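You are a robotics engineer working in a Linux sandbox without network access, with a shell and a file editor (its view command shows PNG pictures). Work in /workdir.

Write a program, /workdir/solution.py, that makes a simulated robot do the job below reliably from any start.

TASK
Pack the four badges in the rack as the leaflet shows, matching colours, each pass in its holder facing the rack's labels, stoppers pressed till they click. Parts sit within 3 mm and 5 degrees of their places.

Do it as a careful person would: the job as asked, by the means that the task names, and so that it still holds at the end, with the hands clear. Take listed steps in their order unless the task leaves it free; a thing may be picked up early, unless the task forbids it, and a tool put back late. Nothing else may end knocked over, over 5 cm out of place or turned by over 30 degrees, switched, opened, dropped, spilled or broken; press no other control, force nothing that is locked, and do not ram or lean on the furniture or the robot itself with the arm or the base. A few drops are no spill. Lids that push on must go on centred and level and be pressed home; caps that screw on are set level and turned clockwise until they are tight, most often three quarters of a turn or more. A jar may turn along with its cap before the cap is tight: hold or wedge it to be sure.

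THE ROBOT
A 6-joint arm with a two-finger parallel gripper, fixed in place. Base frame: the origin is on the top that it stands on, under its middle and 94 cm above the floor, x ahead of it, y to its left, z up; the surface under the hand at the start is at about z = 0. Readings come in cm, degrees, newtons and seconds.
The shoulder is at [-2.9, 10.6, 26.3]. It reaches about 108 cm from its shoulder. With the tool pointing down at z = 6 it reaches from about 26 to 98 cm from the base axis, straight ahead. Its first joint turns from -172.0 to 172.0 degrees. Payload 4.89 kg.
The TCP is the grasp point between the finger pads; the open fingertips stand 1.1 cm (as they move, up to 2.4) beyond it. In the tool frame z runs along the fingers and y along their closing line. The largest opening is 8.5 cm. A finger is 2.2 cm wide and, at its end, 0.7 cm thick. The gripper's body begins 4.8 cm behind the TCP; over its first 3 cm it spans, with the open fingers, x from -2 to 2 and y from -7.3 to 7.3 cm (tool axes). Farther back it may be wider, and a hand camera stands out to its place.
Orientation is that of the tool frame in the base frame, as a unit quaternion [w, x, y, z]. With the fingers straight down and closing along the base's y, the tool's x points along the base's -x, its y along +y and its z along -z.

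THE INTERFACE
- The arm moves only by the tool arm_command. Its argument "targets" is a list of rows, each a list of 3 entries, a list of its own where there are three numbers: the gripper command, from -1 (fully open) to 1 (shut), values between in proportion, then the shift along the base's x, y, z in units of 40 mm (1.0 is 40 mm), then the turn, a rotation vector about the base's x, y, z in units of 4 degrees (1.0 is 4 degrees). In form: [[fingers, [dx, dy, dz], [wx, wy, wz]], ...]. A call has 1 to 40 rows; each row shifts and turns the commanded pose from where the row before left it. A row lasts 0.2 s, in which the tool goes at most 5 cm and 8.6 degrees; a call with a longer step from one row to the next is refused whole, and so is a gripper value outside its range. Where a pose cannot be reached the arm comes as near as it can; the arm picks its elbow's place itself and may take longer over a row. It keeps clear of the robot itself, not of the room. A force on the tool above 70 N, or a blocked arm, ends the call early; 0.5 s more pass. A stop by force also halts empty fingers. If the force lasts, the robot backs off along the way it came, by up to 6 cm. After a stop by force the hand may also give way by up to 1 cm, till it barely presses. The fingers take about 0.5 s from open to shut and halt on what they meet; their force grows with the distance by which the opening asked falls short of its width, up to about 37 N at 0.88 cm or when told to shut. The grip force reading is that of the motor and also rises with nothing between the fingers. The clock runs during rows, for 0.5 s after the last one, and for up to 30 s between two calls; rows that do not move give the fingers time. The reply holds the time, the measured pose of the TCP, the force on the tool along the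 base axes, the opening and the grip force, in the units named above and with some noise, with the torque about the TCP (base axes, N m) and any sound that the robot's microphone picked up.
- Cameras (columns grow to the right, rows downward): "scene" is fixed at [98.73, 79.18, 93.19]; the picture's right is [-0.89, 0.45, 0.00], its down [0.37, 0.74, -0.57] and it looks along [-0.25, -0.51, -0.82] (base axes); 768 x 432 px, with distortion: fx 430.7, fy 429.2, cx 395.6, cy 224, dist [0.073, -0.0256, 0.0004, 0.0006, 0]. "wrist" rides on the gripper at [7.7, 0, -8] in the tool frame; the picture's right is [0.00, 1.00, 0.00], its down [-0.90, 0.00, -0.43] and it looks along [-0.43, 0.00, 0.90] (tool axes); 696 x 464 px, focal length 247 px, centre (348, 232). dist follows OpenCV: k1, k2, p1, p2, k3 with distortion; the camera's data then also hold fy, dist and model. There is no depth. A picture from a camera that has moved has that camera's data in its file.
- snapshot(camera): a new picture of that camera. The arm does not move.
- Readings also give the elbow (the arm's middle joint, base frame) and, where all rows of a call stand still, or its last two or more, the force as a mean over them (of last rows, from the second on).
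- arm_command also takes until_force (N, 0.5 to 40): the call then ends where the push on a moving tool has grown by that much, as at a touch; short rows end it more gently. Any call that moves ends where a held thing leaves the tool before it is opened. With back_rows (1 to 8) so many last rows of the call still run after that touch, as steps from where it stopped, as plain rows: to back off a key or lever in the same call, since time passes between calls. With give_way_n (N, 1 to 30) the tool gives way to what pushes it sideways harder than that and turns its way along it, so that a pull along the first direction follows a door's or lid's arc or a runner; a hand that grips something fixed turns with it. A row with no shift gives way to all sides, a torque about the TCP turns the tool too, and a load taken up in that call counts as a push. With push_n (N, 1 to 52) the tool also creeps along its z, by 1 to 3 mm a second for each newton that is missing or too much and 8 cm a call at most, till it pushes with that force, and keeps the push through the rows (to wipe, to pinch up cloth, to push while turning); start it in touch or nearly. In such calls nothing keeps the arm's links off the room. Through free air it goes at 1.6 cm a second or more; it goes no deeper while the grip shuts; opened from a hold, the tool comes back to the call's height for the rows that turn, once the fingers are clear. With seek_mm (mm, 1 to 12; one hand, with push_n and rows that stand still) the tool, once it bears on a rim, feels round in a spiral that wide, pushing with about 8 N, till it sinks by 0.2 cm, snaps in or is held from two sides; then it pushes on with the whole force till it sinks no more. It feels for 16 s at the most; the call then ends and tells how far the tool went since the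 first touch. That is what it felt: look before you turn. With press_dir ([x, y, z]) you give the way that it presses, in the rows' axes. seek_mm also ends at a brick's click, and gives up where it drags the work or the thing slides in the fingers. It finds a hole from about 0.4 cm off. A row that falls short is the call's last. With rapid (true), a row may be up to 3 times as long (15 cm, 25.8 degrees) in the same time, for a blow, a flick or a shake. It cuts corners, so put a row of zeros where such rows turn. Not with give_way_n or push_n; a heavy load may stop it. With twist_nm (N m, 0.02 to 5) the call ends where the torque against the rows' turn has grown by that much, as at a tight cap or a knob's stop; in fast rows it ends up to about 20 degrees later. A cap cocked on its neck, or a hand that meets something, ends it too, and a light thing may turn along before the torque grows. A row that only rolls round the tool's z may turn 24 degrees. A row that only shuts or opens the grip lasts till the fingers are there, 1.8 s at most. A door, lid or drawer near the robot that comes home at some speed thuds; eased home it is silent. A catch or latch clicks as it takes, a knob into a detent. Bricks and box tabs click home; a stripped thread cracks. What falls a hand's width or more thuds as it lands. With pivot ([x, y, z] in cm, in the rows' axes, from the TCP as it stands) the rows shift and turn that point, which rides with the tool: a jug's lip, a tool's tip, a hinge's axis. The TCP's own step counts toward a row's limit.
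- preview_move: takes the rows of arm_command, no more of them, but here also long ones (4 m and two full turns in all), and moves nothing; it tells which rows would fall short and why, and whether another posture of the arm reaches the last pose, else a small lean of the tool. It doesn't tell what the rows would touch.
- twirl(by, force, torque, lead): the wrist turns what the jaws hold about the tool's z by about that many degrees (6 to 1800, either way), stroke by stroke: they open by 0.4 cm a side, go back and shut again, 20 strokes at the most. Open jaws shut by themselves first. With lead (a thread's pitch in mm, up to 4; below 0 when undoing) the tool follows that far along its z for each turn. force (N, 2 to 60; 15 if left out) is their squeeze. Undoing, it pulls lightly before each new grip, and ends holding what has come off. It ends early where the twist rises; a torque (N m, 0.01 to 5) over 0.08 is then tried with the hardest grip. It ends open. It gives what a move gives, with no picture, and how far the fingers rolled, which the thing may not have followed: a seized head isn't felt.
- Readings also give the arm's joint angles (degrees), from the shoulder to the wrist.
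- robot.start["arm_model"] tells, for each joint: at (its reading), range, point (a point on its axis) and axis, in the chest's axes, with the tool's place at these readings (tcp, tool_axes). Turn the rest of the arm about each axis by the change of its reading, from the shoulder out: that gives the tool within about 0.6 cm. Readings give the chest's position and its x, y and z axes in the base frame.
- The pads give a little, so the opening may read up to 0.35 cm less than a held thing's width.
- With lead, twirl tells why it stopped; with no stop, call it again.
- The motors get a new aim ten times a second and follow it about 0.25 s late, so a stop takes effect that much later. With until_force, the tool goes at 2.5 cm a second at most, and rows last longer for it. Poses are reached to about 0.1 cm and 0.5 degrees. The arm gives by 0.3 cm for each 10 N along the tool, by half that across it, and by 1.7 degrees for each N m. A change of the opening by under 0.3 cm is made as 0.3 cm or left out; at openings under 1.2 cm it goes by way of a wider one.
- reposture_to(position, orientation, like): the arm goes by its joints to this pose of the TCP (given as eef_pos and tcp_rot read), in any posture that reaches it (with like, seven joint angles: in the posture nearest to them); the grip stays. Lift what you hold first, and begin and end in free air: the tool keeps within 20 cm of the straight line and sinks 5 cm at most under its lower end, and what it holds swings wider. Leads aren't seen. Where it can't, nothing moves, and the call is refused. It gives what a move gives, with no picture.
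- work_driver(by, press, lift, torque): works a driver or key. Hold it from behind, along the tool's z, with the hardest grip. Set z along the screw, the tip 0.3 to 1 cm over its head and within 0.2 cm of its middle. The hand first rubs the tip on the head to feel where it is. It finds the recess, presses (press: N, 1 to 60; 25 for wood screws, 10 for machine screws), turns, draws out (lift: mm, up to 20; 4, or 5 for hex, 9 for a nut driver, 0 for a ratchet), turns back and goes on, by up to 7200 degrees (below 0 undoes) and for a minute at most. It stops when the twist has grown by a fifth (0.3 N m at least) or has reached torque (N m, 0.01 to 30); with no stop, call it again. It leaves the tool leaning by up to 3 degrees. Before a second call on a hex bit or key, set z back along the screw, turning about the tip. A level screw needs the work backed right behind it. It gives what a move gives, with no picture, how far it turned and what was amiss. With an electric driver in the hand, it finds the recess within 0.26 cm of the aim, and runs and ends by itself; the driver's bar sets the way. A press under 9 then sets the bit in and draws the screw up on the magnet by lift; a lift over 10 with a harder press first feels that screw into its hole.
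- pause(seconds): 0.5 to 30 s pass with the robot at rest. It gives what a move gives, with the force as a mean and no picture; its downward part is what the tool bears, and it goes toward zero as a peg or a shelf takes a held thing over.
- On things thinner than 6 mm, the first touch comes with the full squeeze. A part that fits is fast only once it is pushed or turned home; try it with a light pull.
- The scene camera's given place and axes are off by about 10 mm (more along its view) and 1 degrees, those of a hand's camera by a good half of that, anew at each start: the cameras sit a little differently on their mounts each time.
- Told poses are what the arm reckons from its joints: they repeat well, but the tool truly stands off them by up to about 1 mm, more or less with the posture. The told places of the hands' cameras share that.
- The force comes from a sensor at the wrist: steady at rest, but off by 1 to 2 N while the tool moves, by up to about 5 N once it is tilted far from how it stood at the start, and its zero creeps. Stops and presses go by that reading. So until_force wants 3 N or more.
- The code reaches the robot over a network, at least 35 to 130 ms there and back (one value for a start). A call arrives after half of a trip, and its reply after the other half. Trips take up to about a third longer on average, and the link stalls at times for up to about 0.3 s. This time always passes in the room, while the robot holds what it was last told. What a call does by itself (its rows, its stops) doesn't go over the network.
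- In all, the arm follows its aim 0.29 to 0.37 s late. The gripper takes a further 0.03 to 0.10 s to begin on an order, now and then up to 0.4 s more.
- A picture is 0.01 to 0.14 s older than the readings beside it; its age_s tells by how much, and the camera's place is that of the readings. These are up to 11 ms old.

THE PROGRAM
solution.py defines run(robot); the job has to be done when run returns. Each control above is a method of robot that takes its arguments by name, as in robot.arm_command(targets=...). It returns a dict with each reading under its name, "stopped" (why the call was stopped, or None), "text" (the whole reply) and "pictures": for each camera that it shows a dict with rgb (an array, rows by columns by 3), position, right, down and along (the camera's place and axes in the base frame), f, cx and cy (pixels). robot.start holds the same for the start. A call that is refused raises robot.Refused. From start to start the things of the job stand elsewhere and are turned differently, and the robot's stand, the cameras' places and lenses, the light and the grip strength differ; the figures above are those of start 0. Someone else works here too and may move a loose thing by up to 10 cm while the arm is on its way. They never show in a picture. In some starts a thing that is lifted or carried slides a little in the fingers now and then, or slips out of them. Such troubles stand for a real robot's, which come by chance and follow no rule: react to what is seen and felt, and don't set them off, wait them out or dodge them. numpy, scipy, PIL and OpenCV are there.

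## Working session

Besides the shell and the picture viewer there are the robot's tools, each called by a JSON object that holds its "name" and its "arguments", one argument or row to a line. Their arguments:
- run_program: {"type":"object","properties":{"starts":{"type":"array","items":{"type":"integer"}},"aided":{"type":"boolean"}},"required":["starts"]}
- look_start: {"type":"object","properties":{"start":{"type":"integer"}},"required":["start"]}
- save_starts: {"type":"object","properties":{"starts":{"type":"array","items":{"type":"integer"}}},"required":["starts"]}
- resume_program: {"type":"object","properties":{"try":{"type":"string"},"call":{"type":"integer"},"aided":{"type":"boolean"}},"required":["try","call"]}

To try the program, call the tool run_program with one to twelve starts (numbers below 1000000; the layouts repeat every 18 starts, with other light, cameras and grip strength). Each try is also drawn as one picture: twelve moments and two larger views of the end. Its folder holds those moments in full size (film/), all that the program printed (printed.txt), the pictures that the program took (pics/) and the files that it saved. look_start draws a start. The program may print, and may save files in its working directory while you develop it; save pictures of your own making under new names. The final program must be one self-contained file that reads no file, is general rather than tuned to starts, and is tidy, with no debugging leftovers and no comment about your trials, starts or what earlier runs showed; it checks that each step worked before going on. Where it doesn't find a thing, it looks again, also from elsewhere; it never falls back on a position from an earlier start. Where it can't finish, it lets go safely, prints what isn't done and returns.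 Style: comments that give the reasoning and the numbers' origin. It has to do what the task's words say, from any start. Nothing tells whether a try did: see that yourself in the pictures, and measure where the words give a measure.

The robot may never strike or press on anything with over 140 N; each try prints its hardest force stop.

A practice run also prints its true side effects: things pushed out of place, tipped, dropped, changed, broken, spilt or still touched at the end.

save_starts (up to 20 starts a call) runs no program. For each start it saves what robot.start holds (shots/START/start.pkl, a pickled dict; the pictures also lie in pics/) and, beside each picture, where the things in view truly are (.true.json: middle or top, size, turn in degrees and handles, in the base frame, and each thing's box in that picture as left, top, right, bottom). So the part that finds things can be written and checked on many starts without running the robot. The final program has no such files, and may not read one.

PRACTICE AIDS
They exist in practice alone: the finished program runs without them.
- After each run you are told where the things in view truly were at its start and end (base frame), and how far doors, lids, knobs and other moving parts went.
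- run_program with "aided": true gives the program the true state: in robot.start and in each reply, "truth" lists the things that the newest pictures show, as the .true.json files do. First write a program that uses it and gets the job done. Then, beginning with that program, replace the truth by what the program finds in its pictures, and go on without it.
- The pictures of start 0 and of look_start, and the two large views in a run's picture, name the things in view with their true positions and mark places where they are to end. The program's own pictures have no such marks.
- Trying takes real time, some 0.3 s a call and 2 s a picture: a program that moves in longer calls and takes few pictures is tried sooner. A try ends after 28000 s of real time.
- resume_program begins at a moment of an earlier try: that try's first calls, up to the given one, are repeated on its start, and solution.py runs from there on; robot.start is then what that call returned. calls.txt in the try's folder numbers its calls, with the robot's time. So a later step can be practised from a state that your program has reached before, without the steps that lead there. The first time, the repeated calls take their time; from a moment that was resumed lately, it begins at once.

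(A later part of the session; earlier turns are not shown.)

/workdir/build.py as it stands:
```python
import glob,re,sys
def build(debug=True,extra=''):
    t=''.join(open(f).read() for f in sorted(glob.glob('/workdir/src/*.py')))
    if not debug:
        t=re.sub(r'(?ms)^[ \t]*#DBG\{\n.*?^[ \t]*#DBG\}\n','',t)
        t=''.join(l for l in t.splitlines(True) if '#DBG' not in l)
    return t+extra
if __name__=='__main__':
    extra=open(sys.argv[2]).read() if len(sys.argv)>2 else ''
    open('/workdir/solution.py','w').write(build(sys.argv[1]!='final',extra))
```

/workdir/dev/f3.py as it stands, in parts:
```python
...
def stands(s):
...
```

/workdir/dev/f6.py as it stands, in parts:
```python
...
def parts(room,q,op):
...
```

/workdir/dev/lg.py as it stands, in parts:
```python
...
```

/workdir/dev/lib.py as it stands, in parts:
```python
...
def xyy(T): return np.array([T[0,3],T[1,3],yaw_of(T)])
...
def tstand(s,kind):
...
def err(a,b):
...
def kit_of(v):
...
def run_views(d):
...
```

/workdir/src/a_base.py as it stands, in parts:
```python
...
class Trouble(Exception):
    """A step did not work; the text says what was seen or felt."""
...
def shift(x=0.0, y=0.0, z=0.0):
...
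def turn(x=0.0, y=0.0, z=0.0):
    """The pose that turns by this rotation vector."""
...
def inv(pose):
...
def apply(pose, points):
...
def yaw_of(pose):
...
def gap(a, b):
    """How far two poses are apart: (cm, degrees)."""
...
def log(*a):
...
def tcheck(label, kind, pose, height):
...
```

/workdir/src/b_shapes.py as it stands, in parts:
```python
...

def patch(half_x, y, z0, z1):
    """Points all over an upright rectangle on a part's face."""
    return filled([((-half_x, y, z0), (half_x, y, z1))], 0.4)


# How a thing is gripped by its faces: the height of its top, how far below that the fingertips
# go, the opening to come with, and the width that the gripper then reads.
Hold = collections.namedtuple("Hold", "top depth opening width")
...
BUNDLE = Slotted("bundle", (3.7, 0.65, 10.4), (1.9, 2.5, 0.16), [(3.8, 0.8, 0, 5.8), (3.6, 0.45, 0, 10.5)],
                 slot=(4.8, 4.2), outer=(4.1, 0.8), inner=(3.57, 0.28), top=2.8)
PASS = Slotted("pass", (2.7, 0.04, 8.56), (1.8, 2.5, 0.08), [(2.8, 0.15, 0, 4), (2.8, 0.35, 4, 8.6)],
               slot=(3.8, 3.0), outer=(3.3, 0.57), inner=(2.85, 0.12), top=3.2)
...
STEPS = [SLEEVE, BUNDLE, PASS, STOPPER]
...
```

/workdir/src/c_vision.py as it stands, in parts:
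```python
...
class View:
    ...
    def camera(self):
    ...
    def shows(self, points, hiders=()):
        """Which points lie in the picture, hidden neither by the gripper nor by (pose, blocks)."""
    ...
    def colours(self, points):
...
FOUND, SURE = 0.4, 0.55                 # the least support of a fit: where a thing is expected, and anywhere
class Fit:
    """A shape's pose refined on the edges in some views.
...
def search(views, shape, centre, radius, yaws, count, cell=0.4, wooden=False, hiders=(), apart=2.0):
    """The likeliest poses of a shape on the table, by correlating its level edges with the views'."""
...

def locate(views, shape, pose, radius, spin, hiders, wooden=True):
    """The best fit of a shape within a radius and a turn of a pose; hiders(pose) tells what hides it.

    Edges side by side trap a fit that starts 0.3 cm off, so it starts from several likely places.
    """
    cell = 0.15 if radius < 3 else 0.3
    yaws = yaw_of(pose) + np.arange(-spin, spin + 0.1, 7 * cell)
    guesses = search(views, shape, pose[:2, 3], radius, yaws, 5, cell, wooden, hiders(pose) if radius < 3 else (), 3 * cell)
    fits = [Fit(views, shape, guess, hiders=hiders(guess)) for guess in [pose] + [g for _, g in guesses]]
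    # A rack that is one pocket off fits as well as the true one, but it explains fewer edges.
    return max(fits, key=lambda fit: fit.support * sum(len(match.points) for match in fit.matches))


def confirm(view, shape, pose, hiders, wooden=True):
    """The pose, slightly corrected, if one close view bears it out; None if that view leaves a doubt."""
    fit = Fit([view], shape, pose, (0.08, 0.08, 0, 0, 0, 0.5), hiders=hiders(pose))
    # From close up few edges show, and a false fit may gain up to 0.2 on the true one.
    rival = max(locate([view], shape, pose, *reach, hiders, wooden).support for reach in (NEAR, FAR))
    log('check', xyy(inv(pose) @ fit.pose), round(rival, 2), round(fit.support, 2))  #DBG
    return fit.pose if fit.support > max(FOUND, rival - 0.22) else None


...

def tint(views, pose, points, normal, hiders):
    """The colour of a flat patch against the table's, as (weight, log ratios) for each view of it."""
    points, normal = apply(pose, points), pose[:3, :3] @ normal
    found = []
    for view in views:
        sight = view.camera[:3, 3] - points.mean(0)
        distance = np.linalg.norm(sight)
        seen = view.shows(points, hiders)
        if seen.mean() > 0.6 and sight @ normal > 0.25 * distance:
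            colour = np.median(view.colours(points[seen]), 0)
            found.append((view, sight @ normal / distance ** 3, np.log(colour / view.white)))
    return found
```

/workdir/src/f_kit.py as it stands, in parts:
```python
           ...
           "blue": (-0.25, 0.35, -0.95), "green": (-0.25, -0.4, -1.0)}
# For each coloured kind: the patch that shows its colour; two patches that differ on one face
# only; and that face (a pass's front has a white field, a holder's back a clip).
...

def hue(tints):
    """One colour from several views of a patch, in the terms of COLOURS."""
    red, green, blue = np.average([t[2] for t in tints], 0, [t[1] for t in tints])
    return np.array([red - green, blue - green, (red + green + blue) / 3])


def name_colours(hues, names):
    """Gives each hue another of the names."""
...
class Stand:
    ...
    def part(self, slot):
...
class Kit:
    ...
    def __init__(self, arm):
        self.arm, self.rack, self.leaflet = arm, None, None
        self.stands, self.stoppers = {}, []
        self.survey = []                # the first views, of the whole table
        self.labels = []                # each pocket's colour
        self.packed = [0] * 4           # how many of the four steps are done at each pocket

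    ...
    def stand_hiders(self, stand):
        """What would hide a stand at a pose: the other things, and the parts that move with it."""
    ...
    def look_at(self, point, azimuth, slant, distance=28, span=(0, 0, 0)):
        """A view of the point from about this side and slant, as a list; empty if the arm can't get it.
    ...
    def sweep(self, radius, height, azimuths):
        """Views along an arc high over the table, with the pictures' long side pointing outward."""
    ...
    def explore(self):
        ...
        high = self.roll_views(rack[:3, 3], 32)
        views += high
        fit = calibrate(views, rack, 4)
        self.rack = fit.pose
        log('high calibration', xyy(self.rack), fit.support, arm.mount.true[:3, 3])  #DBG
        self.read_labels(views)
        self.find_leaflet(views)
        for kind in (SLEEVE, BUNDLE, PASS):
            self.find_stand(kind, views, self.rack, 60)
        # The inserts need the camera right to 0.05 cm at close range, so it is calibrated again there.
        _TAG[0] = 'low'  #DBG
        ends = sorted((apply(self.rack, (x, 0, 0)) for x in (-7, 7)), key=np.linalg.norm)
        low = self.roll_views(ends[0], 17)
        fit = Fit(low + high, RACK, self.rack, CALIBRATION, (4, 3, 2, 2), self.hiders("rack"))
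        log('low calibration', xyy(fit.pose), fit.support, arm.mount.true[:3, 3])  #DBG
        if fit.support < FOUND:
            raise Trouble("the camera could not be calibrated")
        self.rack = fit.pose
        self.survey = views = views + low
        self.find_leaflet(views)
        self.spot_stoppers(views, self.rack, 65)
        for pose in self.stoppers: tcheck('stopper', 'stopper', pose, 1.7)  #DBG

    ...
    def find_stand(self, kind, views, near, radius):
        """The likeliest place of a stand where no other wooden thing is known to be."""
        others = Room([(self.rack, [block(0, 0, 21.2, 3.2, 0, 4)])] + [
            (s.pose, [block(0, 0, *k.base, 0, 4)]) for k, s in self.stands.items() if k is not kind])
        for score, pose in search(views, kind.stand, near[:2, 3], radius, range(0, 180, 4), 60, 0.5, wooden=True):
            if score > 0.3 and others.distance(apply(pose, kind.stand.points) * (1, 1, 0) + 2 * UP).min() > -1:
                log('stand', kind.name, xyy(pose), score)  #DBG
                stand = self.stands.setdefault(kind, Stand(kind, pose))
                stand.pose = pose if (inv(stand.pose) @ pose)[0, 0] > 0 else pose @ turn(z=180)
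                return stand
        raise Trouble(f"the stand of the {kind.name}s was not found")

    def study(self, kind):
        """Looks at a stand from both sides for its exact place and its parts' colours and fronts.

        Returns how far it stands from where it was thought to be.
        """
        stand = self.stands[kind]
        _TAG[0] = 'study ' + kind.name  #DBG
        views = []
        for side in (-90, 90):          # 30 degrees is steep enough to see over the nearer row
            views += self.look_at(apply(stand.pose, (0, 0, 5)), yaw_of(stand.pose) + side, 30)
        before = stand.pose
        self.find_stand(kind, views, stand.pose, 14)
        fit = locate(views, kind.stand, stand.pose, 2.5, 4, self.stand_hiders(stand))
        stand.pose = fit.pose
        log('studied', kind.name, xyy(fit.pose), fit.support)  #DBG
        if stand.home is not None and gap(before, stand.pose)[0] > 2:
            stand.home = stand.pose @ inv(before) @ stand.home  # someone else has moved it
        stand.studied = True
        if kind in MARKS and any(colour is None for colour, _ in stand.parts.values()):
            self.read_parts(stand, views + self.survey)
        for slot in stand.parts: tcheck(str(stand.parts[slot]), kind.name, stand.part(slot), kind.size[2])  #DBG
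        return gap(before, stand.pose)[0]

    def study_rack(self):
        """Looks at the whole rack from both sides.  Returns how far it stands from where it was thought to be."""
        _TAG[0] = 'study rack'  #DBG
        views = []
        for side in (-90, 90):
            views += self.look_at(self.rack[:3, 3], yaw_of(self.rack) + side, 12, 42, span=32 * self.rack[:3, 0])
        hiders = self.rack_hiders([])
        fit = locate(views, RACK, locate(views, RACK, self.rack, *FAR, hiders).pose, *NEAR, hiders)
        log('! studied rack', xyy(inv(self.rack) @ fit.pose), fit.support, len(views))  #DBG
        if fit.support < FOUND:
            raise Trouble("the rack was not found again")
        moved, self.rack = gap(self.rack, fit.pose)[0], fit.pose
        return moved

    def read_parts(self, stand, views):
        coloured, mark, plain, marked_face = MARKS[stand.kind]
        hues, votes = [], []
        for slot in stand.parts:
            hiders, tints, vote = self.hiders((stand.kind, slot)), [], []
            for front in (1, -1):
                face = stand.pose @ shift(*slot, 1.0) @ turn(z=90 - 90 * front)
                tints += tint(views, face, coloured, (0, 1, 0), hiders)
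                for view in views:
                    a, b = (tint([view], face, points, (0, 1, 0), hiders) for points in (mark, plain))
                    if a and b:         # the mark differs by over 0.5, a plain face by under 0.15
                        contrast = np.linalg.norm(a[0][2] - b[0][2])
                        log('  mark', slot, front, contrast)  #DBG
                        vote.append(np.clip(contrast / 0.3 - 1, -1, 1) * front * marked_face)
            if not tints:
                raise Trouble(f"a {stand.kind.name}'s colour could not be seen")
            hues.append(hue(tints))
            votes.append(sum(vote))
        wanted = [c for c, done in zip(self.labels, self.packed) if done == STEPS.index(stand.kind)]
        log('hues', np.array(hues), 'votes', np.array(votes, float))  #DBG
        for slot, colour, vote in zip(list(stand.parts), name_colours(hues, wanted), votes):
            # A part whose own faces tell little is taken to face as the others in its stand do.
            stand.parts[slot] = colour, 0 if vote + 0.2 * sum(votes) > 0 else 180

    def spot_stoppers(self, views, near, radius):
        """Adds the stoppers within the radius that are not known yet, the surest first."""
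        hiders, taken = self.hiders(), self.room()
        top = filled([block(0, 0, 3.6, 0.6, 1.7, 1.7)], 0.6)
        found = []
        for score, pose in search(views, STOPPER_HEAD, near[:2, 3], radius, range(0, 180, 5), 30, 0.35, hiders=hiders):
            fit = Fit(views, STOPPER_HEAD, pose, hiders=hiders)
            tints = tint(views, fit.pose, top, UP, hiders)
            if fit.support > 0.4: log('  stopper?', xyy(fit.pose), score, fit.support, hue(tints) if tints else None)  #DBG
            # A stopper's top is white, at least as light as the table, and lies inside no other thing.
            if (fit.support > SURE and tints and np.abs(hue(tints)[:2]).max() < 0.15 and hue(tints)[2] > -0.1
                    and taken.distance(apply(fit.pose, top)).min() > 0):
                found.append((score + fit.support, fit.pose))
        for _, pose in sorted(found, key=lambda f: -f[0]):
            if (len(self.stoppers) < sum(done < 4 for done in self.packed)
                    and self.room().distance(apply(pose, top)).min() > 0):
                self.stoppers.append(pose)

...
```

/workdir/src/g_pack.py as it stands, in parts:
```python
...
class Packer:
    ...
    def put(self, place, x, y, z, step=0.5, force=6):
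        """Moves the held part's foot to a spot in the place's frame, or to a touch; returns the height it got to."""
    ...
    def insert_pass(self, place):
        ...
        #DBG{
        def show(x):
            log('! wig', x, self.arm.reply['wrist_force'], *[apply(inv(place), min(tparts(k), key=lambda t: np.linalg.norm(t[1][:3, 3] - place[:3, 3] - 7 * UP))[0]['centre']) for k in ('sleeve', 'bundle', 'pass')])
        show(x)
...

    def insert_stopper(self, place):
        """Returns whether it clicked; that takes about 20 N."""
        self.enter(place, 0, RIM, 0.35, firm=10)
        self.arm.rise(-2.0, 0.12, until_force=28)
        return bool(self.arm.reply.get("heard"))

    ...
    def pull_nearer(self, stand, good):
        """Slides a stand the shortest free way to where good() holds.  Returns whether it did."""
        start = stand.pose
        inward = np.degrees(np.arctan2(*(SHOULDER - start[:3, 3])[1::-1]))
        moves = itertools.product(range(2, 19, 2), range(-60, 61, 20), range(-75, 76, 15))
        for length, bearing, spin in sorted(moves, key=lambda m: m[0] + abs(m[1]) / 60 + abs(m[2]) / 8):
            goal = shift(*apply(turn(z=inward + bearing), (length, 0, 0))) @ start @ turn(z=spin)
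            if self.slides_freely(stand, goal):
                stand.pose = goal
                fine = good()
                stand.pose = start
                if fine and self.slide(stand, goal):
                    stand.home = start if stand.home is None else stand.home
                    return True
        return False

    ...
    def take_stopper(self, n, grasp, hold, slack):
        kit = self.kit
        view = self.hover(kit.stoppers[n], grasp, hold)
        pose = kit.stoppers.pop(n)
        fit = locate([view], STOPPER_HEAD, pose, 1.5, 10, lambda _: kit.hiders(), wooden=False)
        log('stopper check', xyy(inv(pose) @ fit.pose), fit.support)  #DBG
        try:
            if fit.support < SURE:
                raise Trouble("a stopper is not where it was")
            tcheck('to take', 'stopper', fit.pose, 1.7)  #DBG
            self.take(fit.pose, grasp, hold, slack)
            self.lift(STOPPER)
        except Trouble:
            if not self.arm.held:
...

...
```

```bash
cd /workdir; python - <<'E'
p='src/c_vision.py'; t=open(p).read()
old=t[t.index("def locate("):t.index("def confirm(")]
new='''def locate(views, shape, pose, radius, spin, hiders, wooden=True):
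    """The best fit of a shape within a radius and a turn of a pose; hiders(pose) tells what hides it.

    Edges side by side trap a fit that starts 0.3 cm off, so it starts from several likely places,
    and again from all round the best of them.
    """
    def best(guesses):
        # A rack that is one pocket off fits as well as the true one, but it explains fewer edges.
        return max((Fit(views, shape, guess, hiders=hiders(guess)) for guess in guesses),
                   key=lambda fit: fit.support * sum(len(match.points) for match in fit.matches))

    near = radius < 3
    cell = 0.15 if near else 0.3
    yaws = yaw_of(pose) + np.arange(-spin, spin + 0.1, 7 * cell)
    likely = search(views, shape, pose[:2, 3], radius, yaws, 5, cell, wooden, hiders(pose) if near else (), 3 * cell)
    pose = best([pose] + [guess for _, guess in likely]).pose
    return best(pose @ shift(x, y) for x, y in itertools.product((0, -0.4, 0.4), repeat=2))


'''
t=t.replace(old,new)
old=t[t.index("def tint("):]
new='''def squarely(views, pose, points, normal, hiders):
    """The views of a flat patch on a thing, as (view, weight, its points that show); a close look weighs about 1."""
    points, normal = apply(pose, points), pose[:3, :3] @ normal
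    for view in views:
        sight = view.camera[:3, 3] - points.reshape(-1, 3).mean(0)
        distance = np.linalg.norm(sight)
        seen = view.shows(points.reshape(-1, 3), hiders).reshape(points.shape[:-1])
        if seen.mean() > 0.6 and sight @ normal > 0.28 * distance:
            yield view, sight @ normal / distance * (35 / distance) ** 3, points, seen


def tint(views, pose, points, normal, hiders):
    """The colour of a flat patch against the table's, as (weight, log ratios) for each view of it."""
    return [(weight, np.log(np.median(view.colours(points[seen]), 0) / view.white))
            for view, weight, points, seen in squarely(views, pose, points, normal, hiders)]


def pattern(views, pose, lines, hiders):
    """How much the log colour varies along some lines on a face, as (weight, spread) for each full view of it."""
    return [(weight, np.log([view.colours(line) for line in points]).std(1).mean())
            for view, weight, points, seen in squarely(views, pose, lines, (0, 1, 0), hiders) if seen.all()]
'''
t=t.replace(old,new)
t=t.replace("as (view, weight, its points that show); a close look weighs about 1.","as (view, weight, points, which show); a close look weighs about 1.")
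open(p,'w').write(t)

p='src/b_shapes.py'; t=open(p).read()
old=t[t.index("def patch("):t.index("# How a thing is gripped")]
new='''def patch(half_x, y, z0, z1):
    """Level rows of points all over an upright rectangle on a thing's face."""
    x, z = np.meshgrid(np.linspace(-half_x, half_x, 12), np.linspace(z0, z1, 12))
    return np.dstack([x, np.full_like(x, y), z])


'''
t=t.replace(old,new)
open(p,'w').write(t)

p='src/f_kit.py'; t=open(p).read()
old=t[t.index("# For each coloured kind"):t.index("\n\ndef hue(")]
new='''# For each coloured kind: the patch that shows its colour, lines that cross a mark on one face only,
# and the spread along them that parts the marked face from the plain one (below 0: the back is marked).
# A pass's front goes from white to its band (over 0.2 against under 0.07); a holder's back has a clip
# (over 0.11 against under 0.06).
MARKS = {PASS: (patch(2.0, 0.1, 7.0, 7.9), patch(1.8, 0.1, 4.7, 7.7).swapaxes(0, 1), 0.14),
         BUNDLE: (patch(2.8, 0.6, 3.2, 4.8), patch(1.4, 0.2, 6.6, 8.6), -0.08)}
'''
t=t.replace(old,new)
t=t.replace("np.average([t[2] for t in tints], 0, [t[1] for t in tints])","np.average([colour for _, colour in tints], 0, [weight for weight, _ in tints])")
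old=t[t.index("    def read_parts("):t.index("    def spot_stoppers(")]
new='''    def read_parts(self, stand, views):
        """Finds each part's colour and front.  Returns whether the views showed them well enough."""
        coloured, lines, limit = MARKS[stand.kind]
        tints, votes = [], []
        for slot in stand.parts:
            hiders = self.hiders((stand.kind, slot))
            faces = {front: stand.pose @ shift(*slot, 1.0) @ turn(z=90 - 90 * front) for front in (1, -1)}
            tints.append([t for face in faces.values() for t in tint(views, face, coloured, (0, 1, 0), hiders)])
            votes.append(sum(weight * front * np.sign(limit) * np.clip(2 * np.log(spread / abs(limit)), -1, 1)
                             for front, face in faces.items() for weight, spread in pattern(views, face, lines, hiders)))
        # A part whose own faces tell little is taken to face as the others in its stand do.
        log('votes', np.array(votes, float))  #DBG
        votes = np.array(votes) + 0.25 * sum(votes)
        if not all(tints) or np.abs(votes).min() < 0.4:
            return False
        wanted = [c for c, done in zip(self.labels, self.packed) if done == STEPS.index(stand.kind)]
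        log('hues', np.array([hue(t) for t in tints]), 'votes', votes)  #DBG
        for slot, colour, vote in zip(list(stand.parts), name_colours([hue(t) for t in tints], wanted), votes):
            stand.parts[slot] = colour, 0 if vote > 0 else 180
        return True

'''
t=t.replace(old,new)
old=t[t.index("    def study(self, kind)"):t.index("    def study_rack(")]
new='''    def study(self, kind):
        """Looks at a stand from both sides for its exact place and its parts' colours and fronts.

        Returns how far it stands from where it was thought to be.
        """
        stand = self.stands[kind]
        _TAG[0] = 'study ' + kind.name  #DBG
        before, views = stand.pose, []
        for slant, distance in ((30, 28), (42, 34), (20, 44)):  # 30 degrees sees well over the nearer row
            for side in (-90, 90):
                views += self.look_at(apply(stand.pose, (0, 0, 5)), yaw_of(stand.pose) + side, slant, distance)
            if not self.find_stand(kind, views, before, 14):
                continue
            fit = locate(views, kind.stand, stand.pose, 2.5, 4, self.stand_hiders(stand))
            stand.pose = fit.pose
            log('studied', kind.name, xyy(fit.pose), fit.support, len(views))  #DBG
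            unread = kind in MARKS and any(colour is None for colour, _ in stand.parts.values())
            if fit.support > SURE and (not unread or self.read_parts(stand, views + self.survey)):
                break
        else:
            raise Trouble(f"the {kind.name}s in their stand could not be made out")
        if stand.home is not None and gap(before, stand.pose)[0] > 2:
            stand.home = stand.pose @ inv(before) @ stand.home  # someone else has moved it
        stand.studied = True
        for slot in stand.parts: tcheck(str(stand.parts[slot]), kind.name, stand.part(slot), kind.size[2])  #DBG
        return gap(before, stand.pose)[0]

'''
t=t.replace(old,new)
t=t.replace('''                return stand
        raise Trouble(f"the stand of the {kind.name}s was not found")''','''                return True
        return False''').replace('"""The likeliest place of a stand where no other wooden thing is known to be."""','"""Puts a stand at its likeliest place where no other wooden thing is; returns whether there was one."""')
t=t.replace('''            self.find_stand(kind, views, self.rack, 60)
''','''            if not self.find_stand(kind, views, self.rack, 60):
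                views += self.sweep(66, 45, range(-125, 126, 25))
                if not self.find_stand(kind, views, self.rack, 90):
                    raise Trouble(f"the stand of the {kind.name}s was not found")
''')
open(p,'w').write(t)

p='src/g_pack.py'; t=open(p).read()
old=t[t.index("        #DBG{\n        def show"):t.index("    def insert_stopper(")]
t=t.replace(old,'''        # The holder may have landed 0.35 off the middle.  The pass, with 0.14 of play in it, shoves it back.
        for x in (0.12, -0.12, 0):
            self.put(place, x, 0.05, foot, 0.1, force=3.5)

''')
t=t.replace('''            if fit.support < SURE:
                raise Trouble("a stopper''','''            if fit.support < FOUND:
                raise Trouble("a stopper''')
open(p,'w').write(t)
E
cd dev; cat > s13.py <<'E'
from lib import *
import os,lib; os.chdir('/tmp')
lib.log=lambda *a:print('  ',*[x.round(1).tolist() if isinstance(x,np.ndarray) else x for x in a]) if a[0] in('votes','studied') else None
lib.tcheck=lambda *a:None
for run in ('022_start0','023_start7','027_start7'):
    V=run_views(run); n0=int(run.split('start')[1])
    for kind in STEPS[:3]:
        S=[v for v in V if v.tag=='study '+kind.name][:2]
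        if not S: continue
        k=kit_of(S[0]); k.survey=V[:15]; it=iter(S); k.look_at=lambda *a:[next(it)]
        t0=time.process_time(); k.study(kind); print(run,err(k.stands[kind].pose,tstand(n0,kind.name)),list(k.stands[kind].parts.values()) if kind in MARKS else '',round(time.process_time()-t0,1))
E
python s13.py
```

```text
   studied sleeve [74.4, -4.3, 91.4] 0.7041997476057573 2
022_start0 [ 0.01 -0.03  0.44]  0.9
   studied bundle [66.1, 64.7, 96.5] 0.7486965898154438 2
   votes [-2.9, -3.3, -2.4, -2.5]
022_start0 [-0.02 -0.04 -0.49] [('black', 180), ('orange', 180), ('green', 180), ('blue', 180)] 1.0
   studied pass [68.4, 44.9, 87.1] 0.7621622258966619 2
   votes [-5.4, -3.9, -3.1, -3.5]
022_start0 [-0.04  0.03  0.09] [('blue', 180), ('green', 180), ('orange', 180), ('black', 180)] 1.1
   studied sleeve [94.0, 12.8, 121.1] 0.804188464936756 2
023_start7 [-0.09  0.03  0.09]  1.2
   studied bundle [52.6, 73.0, 129.8] 0.8790066913493628 2
   votes [-1.4, -2.8, -1.4, -2.2]
023_start7 [-0.08 -0.07 -0.2 ] [('black', 180), ('orange', 180), ('green', 180), ('blue', 180)] 1.1
   studied sleeve [94.0, 12.8, 121.0] 0.7131662323144063 2
027_start7 [-0.12  0.04 -0.01]  0.9
   studied bundle [52.5, 73.0, 129.7] 0.896676517227321 2
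   votes [-1.4, -2.9, -1.4, -2.3]
027_start7 [-0.12 -0.07 -0.25] [('black', 180), ('orange', 180), ('green', 180), ('blue', 180)] 1.0
   studied pass [49.4, 42.3, 149.4] 0.8377381758256393 2
   votes [-3.0, -2.6, -4.4, -2.9]
027_start7 [-0.09  0.02  0.41] [('blue', 180), ('green', 180), ('orange', 180), ('black', 180)] 0.9
```

```bash
cd /workdir; python - <<'E'
p='src/f_kit.py'; t=open(p).read()
t=t.replace("self.read_parts(stand, views + self.survey)","self.read_parts(stand, views)")
t=t.replace("        self.survey = []                # the first views, of the whole table\n","").replace("self.survey = views = views + low","views += low")
open(p,'w').write(t)
E
python build.py dbg; cd dev; python s13.py | grep -v studied | cut -c1-150; python sim.py 5 | cut -c1-200
```

```text
022_start0 [ 0.01 -0.03  0.44]  1.0
   votes [-2.8, -2.8, -2.3, -2.5]
022_start0 [-0.02 -0.04 -0.49] [('black', 180), ('orange', 180), ('green', 180), ('blue', 180)] 1.2
   votes [-2.4, -2.4, -2.4, -2.4]
022_start0 [-0.04  0.03  0.09] [('blue', 180), ('green', 180), ('orange', 180), ('black', 180)] 0.7
023_start7 [-0.09  0.03  0.09]  0.9
   votes [-1.3, -2.8, -1.3, -2.3]
023_start7 [-0.08 -0.07 -0.2 ] [('black', 180), ('orange', 180), ('green', 180), ('blue', 180)] 1.1
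027_start7 [-0.12  0.04 -0.01]  0.9
   votes [-1.3, -2.8, -1.3, -2.3]
027_start7 [-0.12 -0.07 -0.25] [('black', 180), ('orange', 180), ('green', 180), ('blue', 180)] 0.8
   votes [-2.4, -2.4, -2.4, -2.4]
027_start7 [-0.09  0.02  0.41] [('blue', 180), ('green', 180), ('orange', 180), ('black', 180)] 0.7
5|2786|10s|rolls 4 35 4 17|tudied rack [0,0,0] 1 2|S (-5.3,3.8) (None,0) p2 L5|S (5.3,3.8) (None,0) p3 L25|study B 1|B (4.8,-4.2) ('orange',0) p0 L30|slide B [1,-2,-60] (4.8,-4.2) L15|B (4.8,4.2) ('bl
```

{"name": "run_program", "arguments": {
  "starts": [5,3,14,9],
  "aided": true
}}

```text
start 5: the program ran to its end; ended at 864 s after 397 calls; force stops 0; side effects: none; picture: runs/028_start5/film.png
truly, at the start (base frame, cm): clear badge sleeve middle [64.8, -58.4, 6.8], turned 70.0 degrees; orange lanyard bundle middle [98.3, 4.7, 6.2], turned 74.0 degrees; visitor pass middle [89.8, -3.8, 5.3], turned 64.0 degrees; clear badge sleeve middle [68.4, -48.5, 6.8], turned 70.0 degrees; black lanyard bundle middle [106.4, 2.4, 6.2], turned 74.0 degrees; staff pass middle [84.4, -1.2, 5.3], turned 64.0 degrees; clear badge sleeve middle [57.6, -55.8, 6.8], turned 70.0 degrees; blue lanyard bundle middle [100.9, 13.9, 6.2], turned 74.0 degrees; contractor pass middle [86.5, -10.6, 5.3], turned 64.0 degrees; clear badge sleeve middle [61.2, -45.9, 6.8], turned 70.0 degrees; green lanyard bundle middle [109.0, 11.7, 6.2], turned 74.0 degrees; press pass middle [81.3, -8.1, 5.3], turned 64.0 degrees; sleeve stopper middle [59.8, -17.9, 0.9], turned 83.0 degrees; sleeve stopper middle [44.9, -31.2, 0.9], turned 59.0 degrees; sleeve stopper middle [77.0, 1.1, 0.9], turned -122.0 degrees; sleeve stopper middle [72.6, -15.7, 0.9], turned -175.0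 degrees
truly, at the end (base frame, cm): clear badge sleeve middle [99.5, -13.8, 7.0], turned -134.0 degrees; orange lanyard bundle middle [99.6, -13.9, 6.7], turned 45.0 degrees; visitor pass middle [77.5, -35.8, 6.2], turned 45.0 degrees; clear badge sleeve middle [92.2, -21.1, 7.0], turned 45.0 degrees; black lanyard bundle middle [84.9, -28.6, 6.7], turned 45.0 degrees; staff pass middle [85.0, -28.5, 6.2], turned 45.0 degrees; clear badge sleeve middle [77.4, -35.9, 7.0], turned 45.0 degrees; blue lanyard bundle middle [77.4, -35.9, 6.7], turned 45.0 degrees; contractor pass middle [92.2, -21.1, 6.2], turned 45.0 degrees; clear badge sleeve middle [84.8, -28.5, 7.0], turned 45.0 degrees; green lanyard bundle middle [92.2, -21.1, 6.7], turned 45.0 degrees; press pass middle [99.6, -13.8, 6.2], turned 45.0 degrees; sleeve stopper middle [92.2, -21.1, 13.1], turned 45.0 degrees; sleeve stopper middle [84.8, -28.5, 13.1], turned 45.0 degrees; sleeve stopper middle [77.4, -35.9, 13.1], turned -135.0 degrees; sleeve stopper middle [99.5, -13.8, 13.1], turned -135.0 degrees
Setback: the stand of the bundles has been moved

start 3: the program ran to its end; ended at 789 s after 366 calls; force stops 0; side effects: none; picture: runs/028_start3/film.png
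truly, at the start (base frame, cm): clear badge sleeve middle [68.7, -61.6, 6.8], turned 106.0 degrees; orange lanyard bundle middle [64.1, 8.4, 6.2], turned 91.0 degrees; visitor pass middle [65.6, -2.4, 5.3], turned 87.0 degrees; clear badge sleeve middle [65.8, -51.4, 6.8], turned 106.0 degrees; black lanyard bundle middle [72.5, 8.6, 6.2], turned 91.0 degrees; staff pass middle [59.6, -2.1, 5.3], turned 87.0 degrees; clear badge sleeve middle [61.4, -63.7, 6.8], turned 106.0 degrees; blue lanyard bundle middle [63.8, 18.0, 6.2], turned 91.0 degrees; contractor pass middle [65.2, -10.0, 5.3], turned 87.0 degrees; clear badge sleeve middle [58.4, -53.5, 6.8], turned 106.0 degrees; green lanyard bundle middle [72.2, 18.2, 6.2], turned 91.0 degrees; press pass middle [59.5, -9.7, 5.3], turned 87.0 degrees; sleeve stopper middle [64.0, -33.9, 0.9], turned 0.0 degrees; sleeve stopper middle [50.5, -12.5, 0.9], turned -29.0 degrees; sleeve stopper middle [52.1, -21.5, 0.9], turned -59.0 degrees; sleeve stopper middle [83.4, -66.8, 0.9], turned -179.0 degrees
truly, at the end (base frame, cm): clear badge sleeve middle [75.1, -4.4, 7.0], turned 90.0 degrees; orange lanyard bundle middle [75.2, -35.8, 6.7], turned 90.0 degrees; visitor pass middle [75.2, -35.9, 6.2], turned 90.0 degrees; clear badge sleeve middle [75.1, -25.3, 7.0], turned 90.0 degrees; black lanyard bundle middle [75.1, -25.2, 6.7], turned 90.0 degrees; staff pass middle [75.1, -25.2, 6.2], turned 90.0 degrees; clear badge sleeve middle [75.1, -14.8, 7.0], turned 90.0 degrees; blue lanyard bundle middle [75.2, -14.9, 6.7], turned 90.0 degrees; contractor pass middle [75.2, -14.9, 6.2], turned 90.0 degrees; clear badge sleeve middle [75.1, -35.7, 7.0], turned 90.0 degrees; green lanyard bundle middle [75.1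, -4.4, 6.7], turned 90.0 degrees; press pass middle [75.1, -4.5, 6.2], turned 90.0 degrees; sleeve stopper middle [75.1, -35.7, 13.1], turned 90.0 degrees; sleeve stopper middle [75.1, -14.8, 13.1], turned -90.0 degrees; sleeve stopper middle [75.1, -25.3, 13.1], turned -90.0 degrees; sleeve stopper middle [84.5, -67.2, 0.9], turned -168.0 degrees
Setback: the grip read 0.0 cm
Setback: a stopper lies out of reach
Setback: a stopper lies out of reach
Setback: a stopper lies out of reach
Setback: a stopper lies out of reach
Setback: a stopper lies out of reach
Setback: a stopper lies out of reach
Setback: a stopper lies out of reach
Not done: too many tries at one part

start 14: the program ran to its end; ended at 346 s after 185 calls; force stops 0; side effects: none; picture: runs/028_start14/film.png
truly, at the start (base frame, cm): clear badge sleeve middle [93.0, 7.1, 6.8], turned 134.0 degrees; orange lanyard bundle middle [28.3, 48.5, 6.2], turned 98.0 degrees; visitor pass middle [49.6, 38.0, 5.3], turned 120.0 degrees; clear badge sleeve middle [85.6, 14.7, 6.8], turned 134.0 degrees; black lanyard bundle middle [36.6, 49.6, 6.2], turned 98.0 degrees; staff pass middle [44.5, 34.9, 5.3], turned 120.0 degrees; clear badge sleeve middle [87.5, 1.8, 6.8], turned 134.0 degrees; blue lanyard bundle middle [26.9, 58.0, 6.2], turned 98.0 degrees; contractor pass middle [53.5, 31.4, 5.3], turned 120.0 degrees; clear badge sleeve middle [80.1, 9.4, 6.8], turned 134.0 degrees; green lanyard bundle middle [35.2, 59.2, 6.2], turned 98.0 degrees; press pass middle [48.5, 28.5, 5.3], turned 120.0 degrees; sleeve stopper middle [102.3, 19.9, 0.9], turned 169.0 degrees; sleeve stopper middle [71.5, 18.6, 0.9], turned 174.0 degrees; sleeve stopper middle [65.0, 26.4, 0.9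], turned 132.0 degrees; sleeve stopper middle [74.2, 0.1, 0.9], turned -38.0 degrees
truly, at the end (base frame, cm): clear badge sleeve middle [63.6, 42.7, 7.0], turned 135.0 degrees; orange lanyard bundle middle [28.3, 48.5, 6.2], turned 98.0 degrees; visitor pass middle [49.6, 38.0, 5.3], turned 120.0 degrees; clear badge sleeve middle [71.0, 35.3, 7.0], turned 135.0 degrees; black lanyard bundle middle [36.6, 49.6, 6.2], turned 98.0 degrees; staff pass middle [44.5, 34.9, 5.3], turned 120.0 degrees; clear badge sleeve middle [81.2, 15.0, 3.9], turned -137.0 degrees; blue lanyard bundle middle [26.9, 58.0, 6.2], turned 98.0 degrees; contractor pass middle [53.5, 31.4, 5.3], turned 120.0 degrees; clear badge sleeve middle [78.2, 28.0, 7.0], turned 135.0 degrees; green lanyard bundle middle [35.2, 59.2, 6.2], turned 98.0 degrees; press pass middle [48.5, 28.5, 5.3], turned 120.0 degrees; sleeve stopper middle [102.3, 19.9, 0.9], turned 169.0 degrees; sleeve stopper middle [71.5, 18.6, 0.9], turned 174.0 degrees; sleeve stopper middle [65.0, 26.4, 0.9], turned 132.0 degrees; sleeve stopper middle [74.3, 0.2, 0.9], turned -40.0 degrees
Setback: a part slipped out of the fingers
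Not done: too many tries at one part

start 9: the program ran to its end; ended at 312 s after 168 calls; force stops 0; side effects: none; picture: runs/028_start9/film.png
truly, at the start (base frame, cm): clear badge sleeve middle [58.1, -57.8, 6.8], turned 64.0 degrees; orange lanyard bundle middle [100.7, -2.1, 6.2], turned 63.0 degrees; visitor pass middle [87.0, -4.7, 5.3], turned 35.0 degrees; clear badge sleeve middle [62.8, -48.3, 6.8], turned 64.0 degrees; black lanyard bundle middle [108.2, -5.9, 6.2], turned 63.0 degrees; staff pass middle [83.5, 0.3, 5.3], turned 35.0 degrees; clear badge sleeve middle [51.3, -54.4, 6.8], turned 64.0 degrees; blue lanyard bundle middle [105.0, 6.5, 6.2], turned 63.0 degrees; contractor pass middle [80.7, -9.0, 5.3], turned 35.0 degrees; clear badge sleeve middle [56.0, -44.9, 6.8], turned 64.0 degrees; green lanyard bundle middle [112.5, 2.7, 6.2], turned 63.0 degrees; press pass middle [77.4, -4.3, 5.3], turned 35.0 degrees; sleeve stopper middle [75.6, 2.5, 0.9], turned -151.0 degrees; sleeve stopper middle [55.4, -22.2, 0.9], turned -83.0 degrees; sleeve stopper middle [47.0, -30.6, 0.9], turned -162.0 degrees; sleeve stopper middle [60.1, -10.1, 0.9], turned -22.0 degrees
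truly, at the end (base frame, cm): clear badge sleeve middle [70.4, -35.8, 7.0], turned 45.0 degrees; orange lanyard bundle middle [100.7, -2.1, 6.2], turned 63.0 degrees; visitor pass middle [87.0, -4.7, 5.3], turned 35.0 degrees; clear badge sleeve middle [77.7, -28.5, 7.0], turned 45.0 degrees; black lanyard bundle middle [108.2, -5.9, 6.2], turned 63.0 degrees; staff pass middle [83.5, 0.3, 5.3], turned 35.0 degrees; clear badge sleeve middle [85.1, -21.2, 7.0], turned 45.0 degrees; blue lanyard bundle middle [105.0, 6.5, 6.2], turned 63.0 degrees; contractor pass middle [80.7, -9.0, 5.3], turned 35.0 degrees; clear badge sleeve middle [92.4, -13.8, 7.0], turned 45.0 degrees; green lanyard bundle middle [112.5, 2.7, 6.2], turned 63.0 degrees; press pass middle [77.4, -4.3, 5.3], turned 35.0 degrees; sleeve stopper middle [75.6, 2.5, 0.9], turned -151.0 degrees; sleeve stopper middle [55.4, -22.2, 0.9], turned -83.0 degrees; sleeve stopper middle [47.0, -30.6, 0.9], turned -162.0 degrees; sleeve stopper middle [60.1, -10.1, 0.9], turned -22.0 degrees
Setback: the bundles in their stand could not be made out
Setback: the bundles in their stand could not be made out
Setback: the bundles in their stand could not be made out
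Setback: the bundles in their stand could not be made out
Setback: the bundles in their stand could not be made out
Setback: the bundles in their stand could not be made out
Setback: the bundles in their stand could not be made out
Setback: the bundles in their stand could not be made out
Not done: too many tries at one part
```

```bash
cd /workdir; python dev/lg.py 028_start5 | cut -c1-200 | sed -n 8,24p; echo; python dev/lg.py 028_start9 | cut -c1-200 | sed -n 9,14p; grep -m3 votes runs/028_start9/log.txt; echo; python dev/lg.py 028_start14 | cut -c1-250 | sed -n 5,14p; grep -B6 -m1 "! setback" runs/028_start14/log.txt | cut -c1-200
```

```text
sleeve (5.3,-3.8) (None,0) p2 L5.0 S.85 t[-.06,-.03,0]-0.3 g[-.06,-.03,0]-0.2 S.71 c[-.08,-.03,-.01]-0.1... p[0,-.05,0]-0.2
sleeve (-5.3,-3.8) (None,0) p3 L25.0 S.92 t[-.06,-.01,0]-0.3 g[-.06,.02,0]-0.3 S.17 c[-.05,-.04,.04]-0.3
! studied rack [.04,-.05,-.11] .73 2... p[.04,.11,0]0.9
studied bundle [102.56,8.53,74.48] .56 1
hues [[.22,-.36,-1.49],[.25,-.42,-1.19],[.16,-.25,-1.29],[.25,-.5,-1.22]] votes [-2.41,-2.44,-2.38,-1.23]
bundle (-4.8,4.2) ('green',180) p3 L25.0 S.15
studied bundle [103.66,8.24,74.6] .82 1
! setback the stand of the bundles has been moved
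! truth []
bundle (-4.8,4.2) ('green',180) p3 L30.0 S.92 t[-.09,.04,0]-0.6 g[-.12,.19,0]0.3 S.67 c[-.05,.17,.03]-0.3... p[-.2,.1,0]0.0
slide bundle [-.04,12.0,0] (-4.8,4.2) L15.0 S.96
! slid [.05,.01,.03] None
bundle (4.8,4.2) ('orange',180) p0 L.0 S.8 t[-.02,.07,0]0.2 g[.07,.12,0]0.3 S.78 c[.07,.16,-.03]0.0... p[.01,.12,0]0.0
bundle (-4.8,-4.2) ('black',180) p1 L5.0 S.96 t[0,.01,0]0.2 g[.07,.17,0]0.0 S.72 c[.02,.15,-.01]0.0... p[.07,.12,0]-0.1
bundle (4.8,-4.2) ('blue',180) p2 L20.0 S.89 t[.04,.03,0]0.1 g[.04,.07,0]0.2 S.59 c[.01,.19,.02]-0.1... p[.08,.05,0]-0.1
slide bundle [-.06,-11.93,-.31] (-4.8,4.2) L10.0 S.94
! slid [0,.01,-.05] None

! hand 177.4 26.0 [-.08,-.01,-.26] tilt 0 [14.6,26.2] w 2.08 S.73 c[-.08,-.01,-.26]-0.4... p[-.02,-.04,0]-0.3
sleeve (-5.3,-3.8) (None,0) p0 L.0 S.91 t[-.05,-.02,0]0.0 g[-.05,.03,0]0.4 S.75 c[-.01,-.07,.02]-0.3... p[.06,-.03,0]-0.3
studied bundle [104.98,1.21,63.37] .45 1
! setback the bundles in their stand could not be made out
! truth []
studied bundle [104.94,1.2,63.31] .41 1

studied sleeve [86.58,8.3,134.36] .85 2
sleeve (5.3,3.8) (None,0) p0 L.0 S.75 t[.02,.06,0]-0.4 g[-.05,.03,0]-0.4 S.85 c[-.07,.02,-.01]-0.2.... p[.03,.03,0]0.0
sleeve (5.3,-3.8) (None,0) p1 L.0 S.83 t[-.03,.03,0]-0.3 g[-.03,-.02,0]-0.5 S.71 c[-.08,-.02,.04]0.2... p[-.08,-.01,0]-0.1
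sleeve (-5.3,3.8) (None,0) p2 L.0 S.73 t[0,.1,0]-0.3 g[-.06,.03,0]-0.4
! hand 179.2 26.0 [-1.64,-.9,-13.75] tilt 0 [1.2,12.8] w .0 stopped in row 8: the held thing left the tool; the commanded pose is now the measured one
! setback a part slipped out of the fingers
! truth [('clear badge ',[81.4,15.2,4.1],93)]
sleeve (-5.3,-3.8) (None,0) p2 L.0 S.86 t[-.04,.05,0]-0.3 g[-.04,.03,0]-0.3 S.76 c[-.09,-.01,0]-0.2... p[-.03,-.02,0]-0.1
slide sleeve [1.24,1.57,0] (-5.3,3.8) L.0 S.82
! slid [-.08,-.04,-.27] None
look 26 gripped sleeve [87.56, 1.87, 12.47]
TRUE gripped clear badge sleeve off [-0.06, 0.03, -0.0] yaw 179.6 tilt 0 [1.0, 12.6]
  cmd 11  177.0 [87.58, 1.9, 26.03] F [0.2, -0.3, -0.4] [0.03, 0.04, 0.02] w 2.09 29.0  
      lag [0.0, 0.03, 0.01] [-0.06, 0.15, 0.04]
  cmd 15  179.2 [76.42, 28.59, 26.41] F [0.0, -0.1, 0.5] [0.02, -0.01, 0.04] w 0.0 22.4 stopped in row 8: the held thing left the tool; the commanded pose is now the measured one 
! hand 179.2 26.0 [-1.64, -0.9, -13.75] tilt 0 [1.2, 12.8] w 0.0 stopped in row 8: the held thing left the tool; the commanded pose is now the measured one 
! setback a part slipped out of the fingers
```

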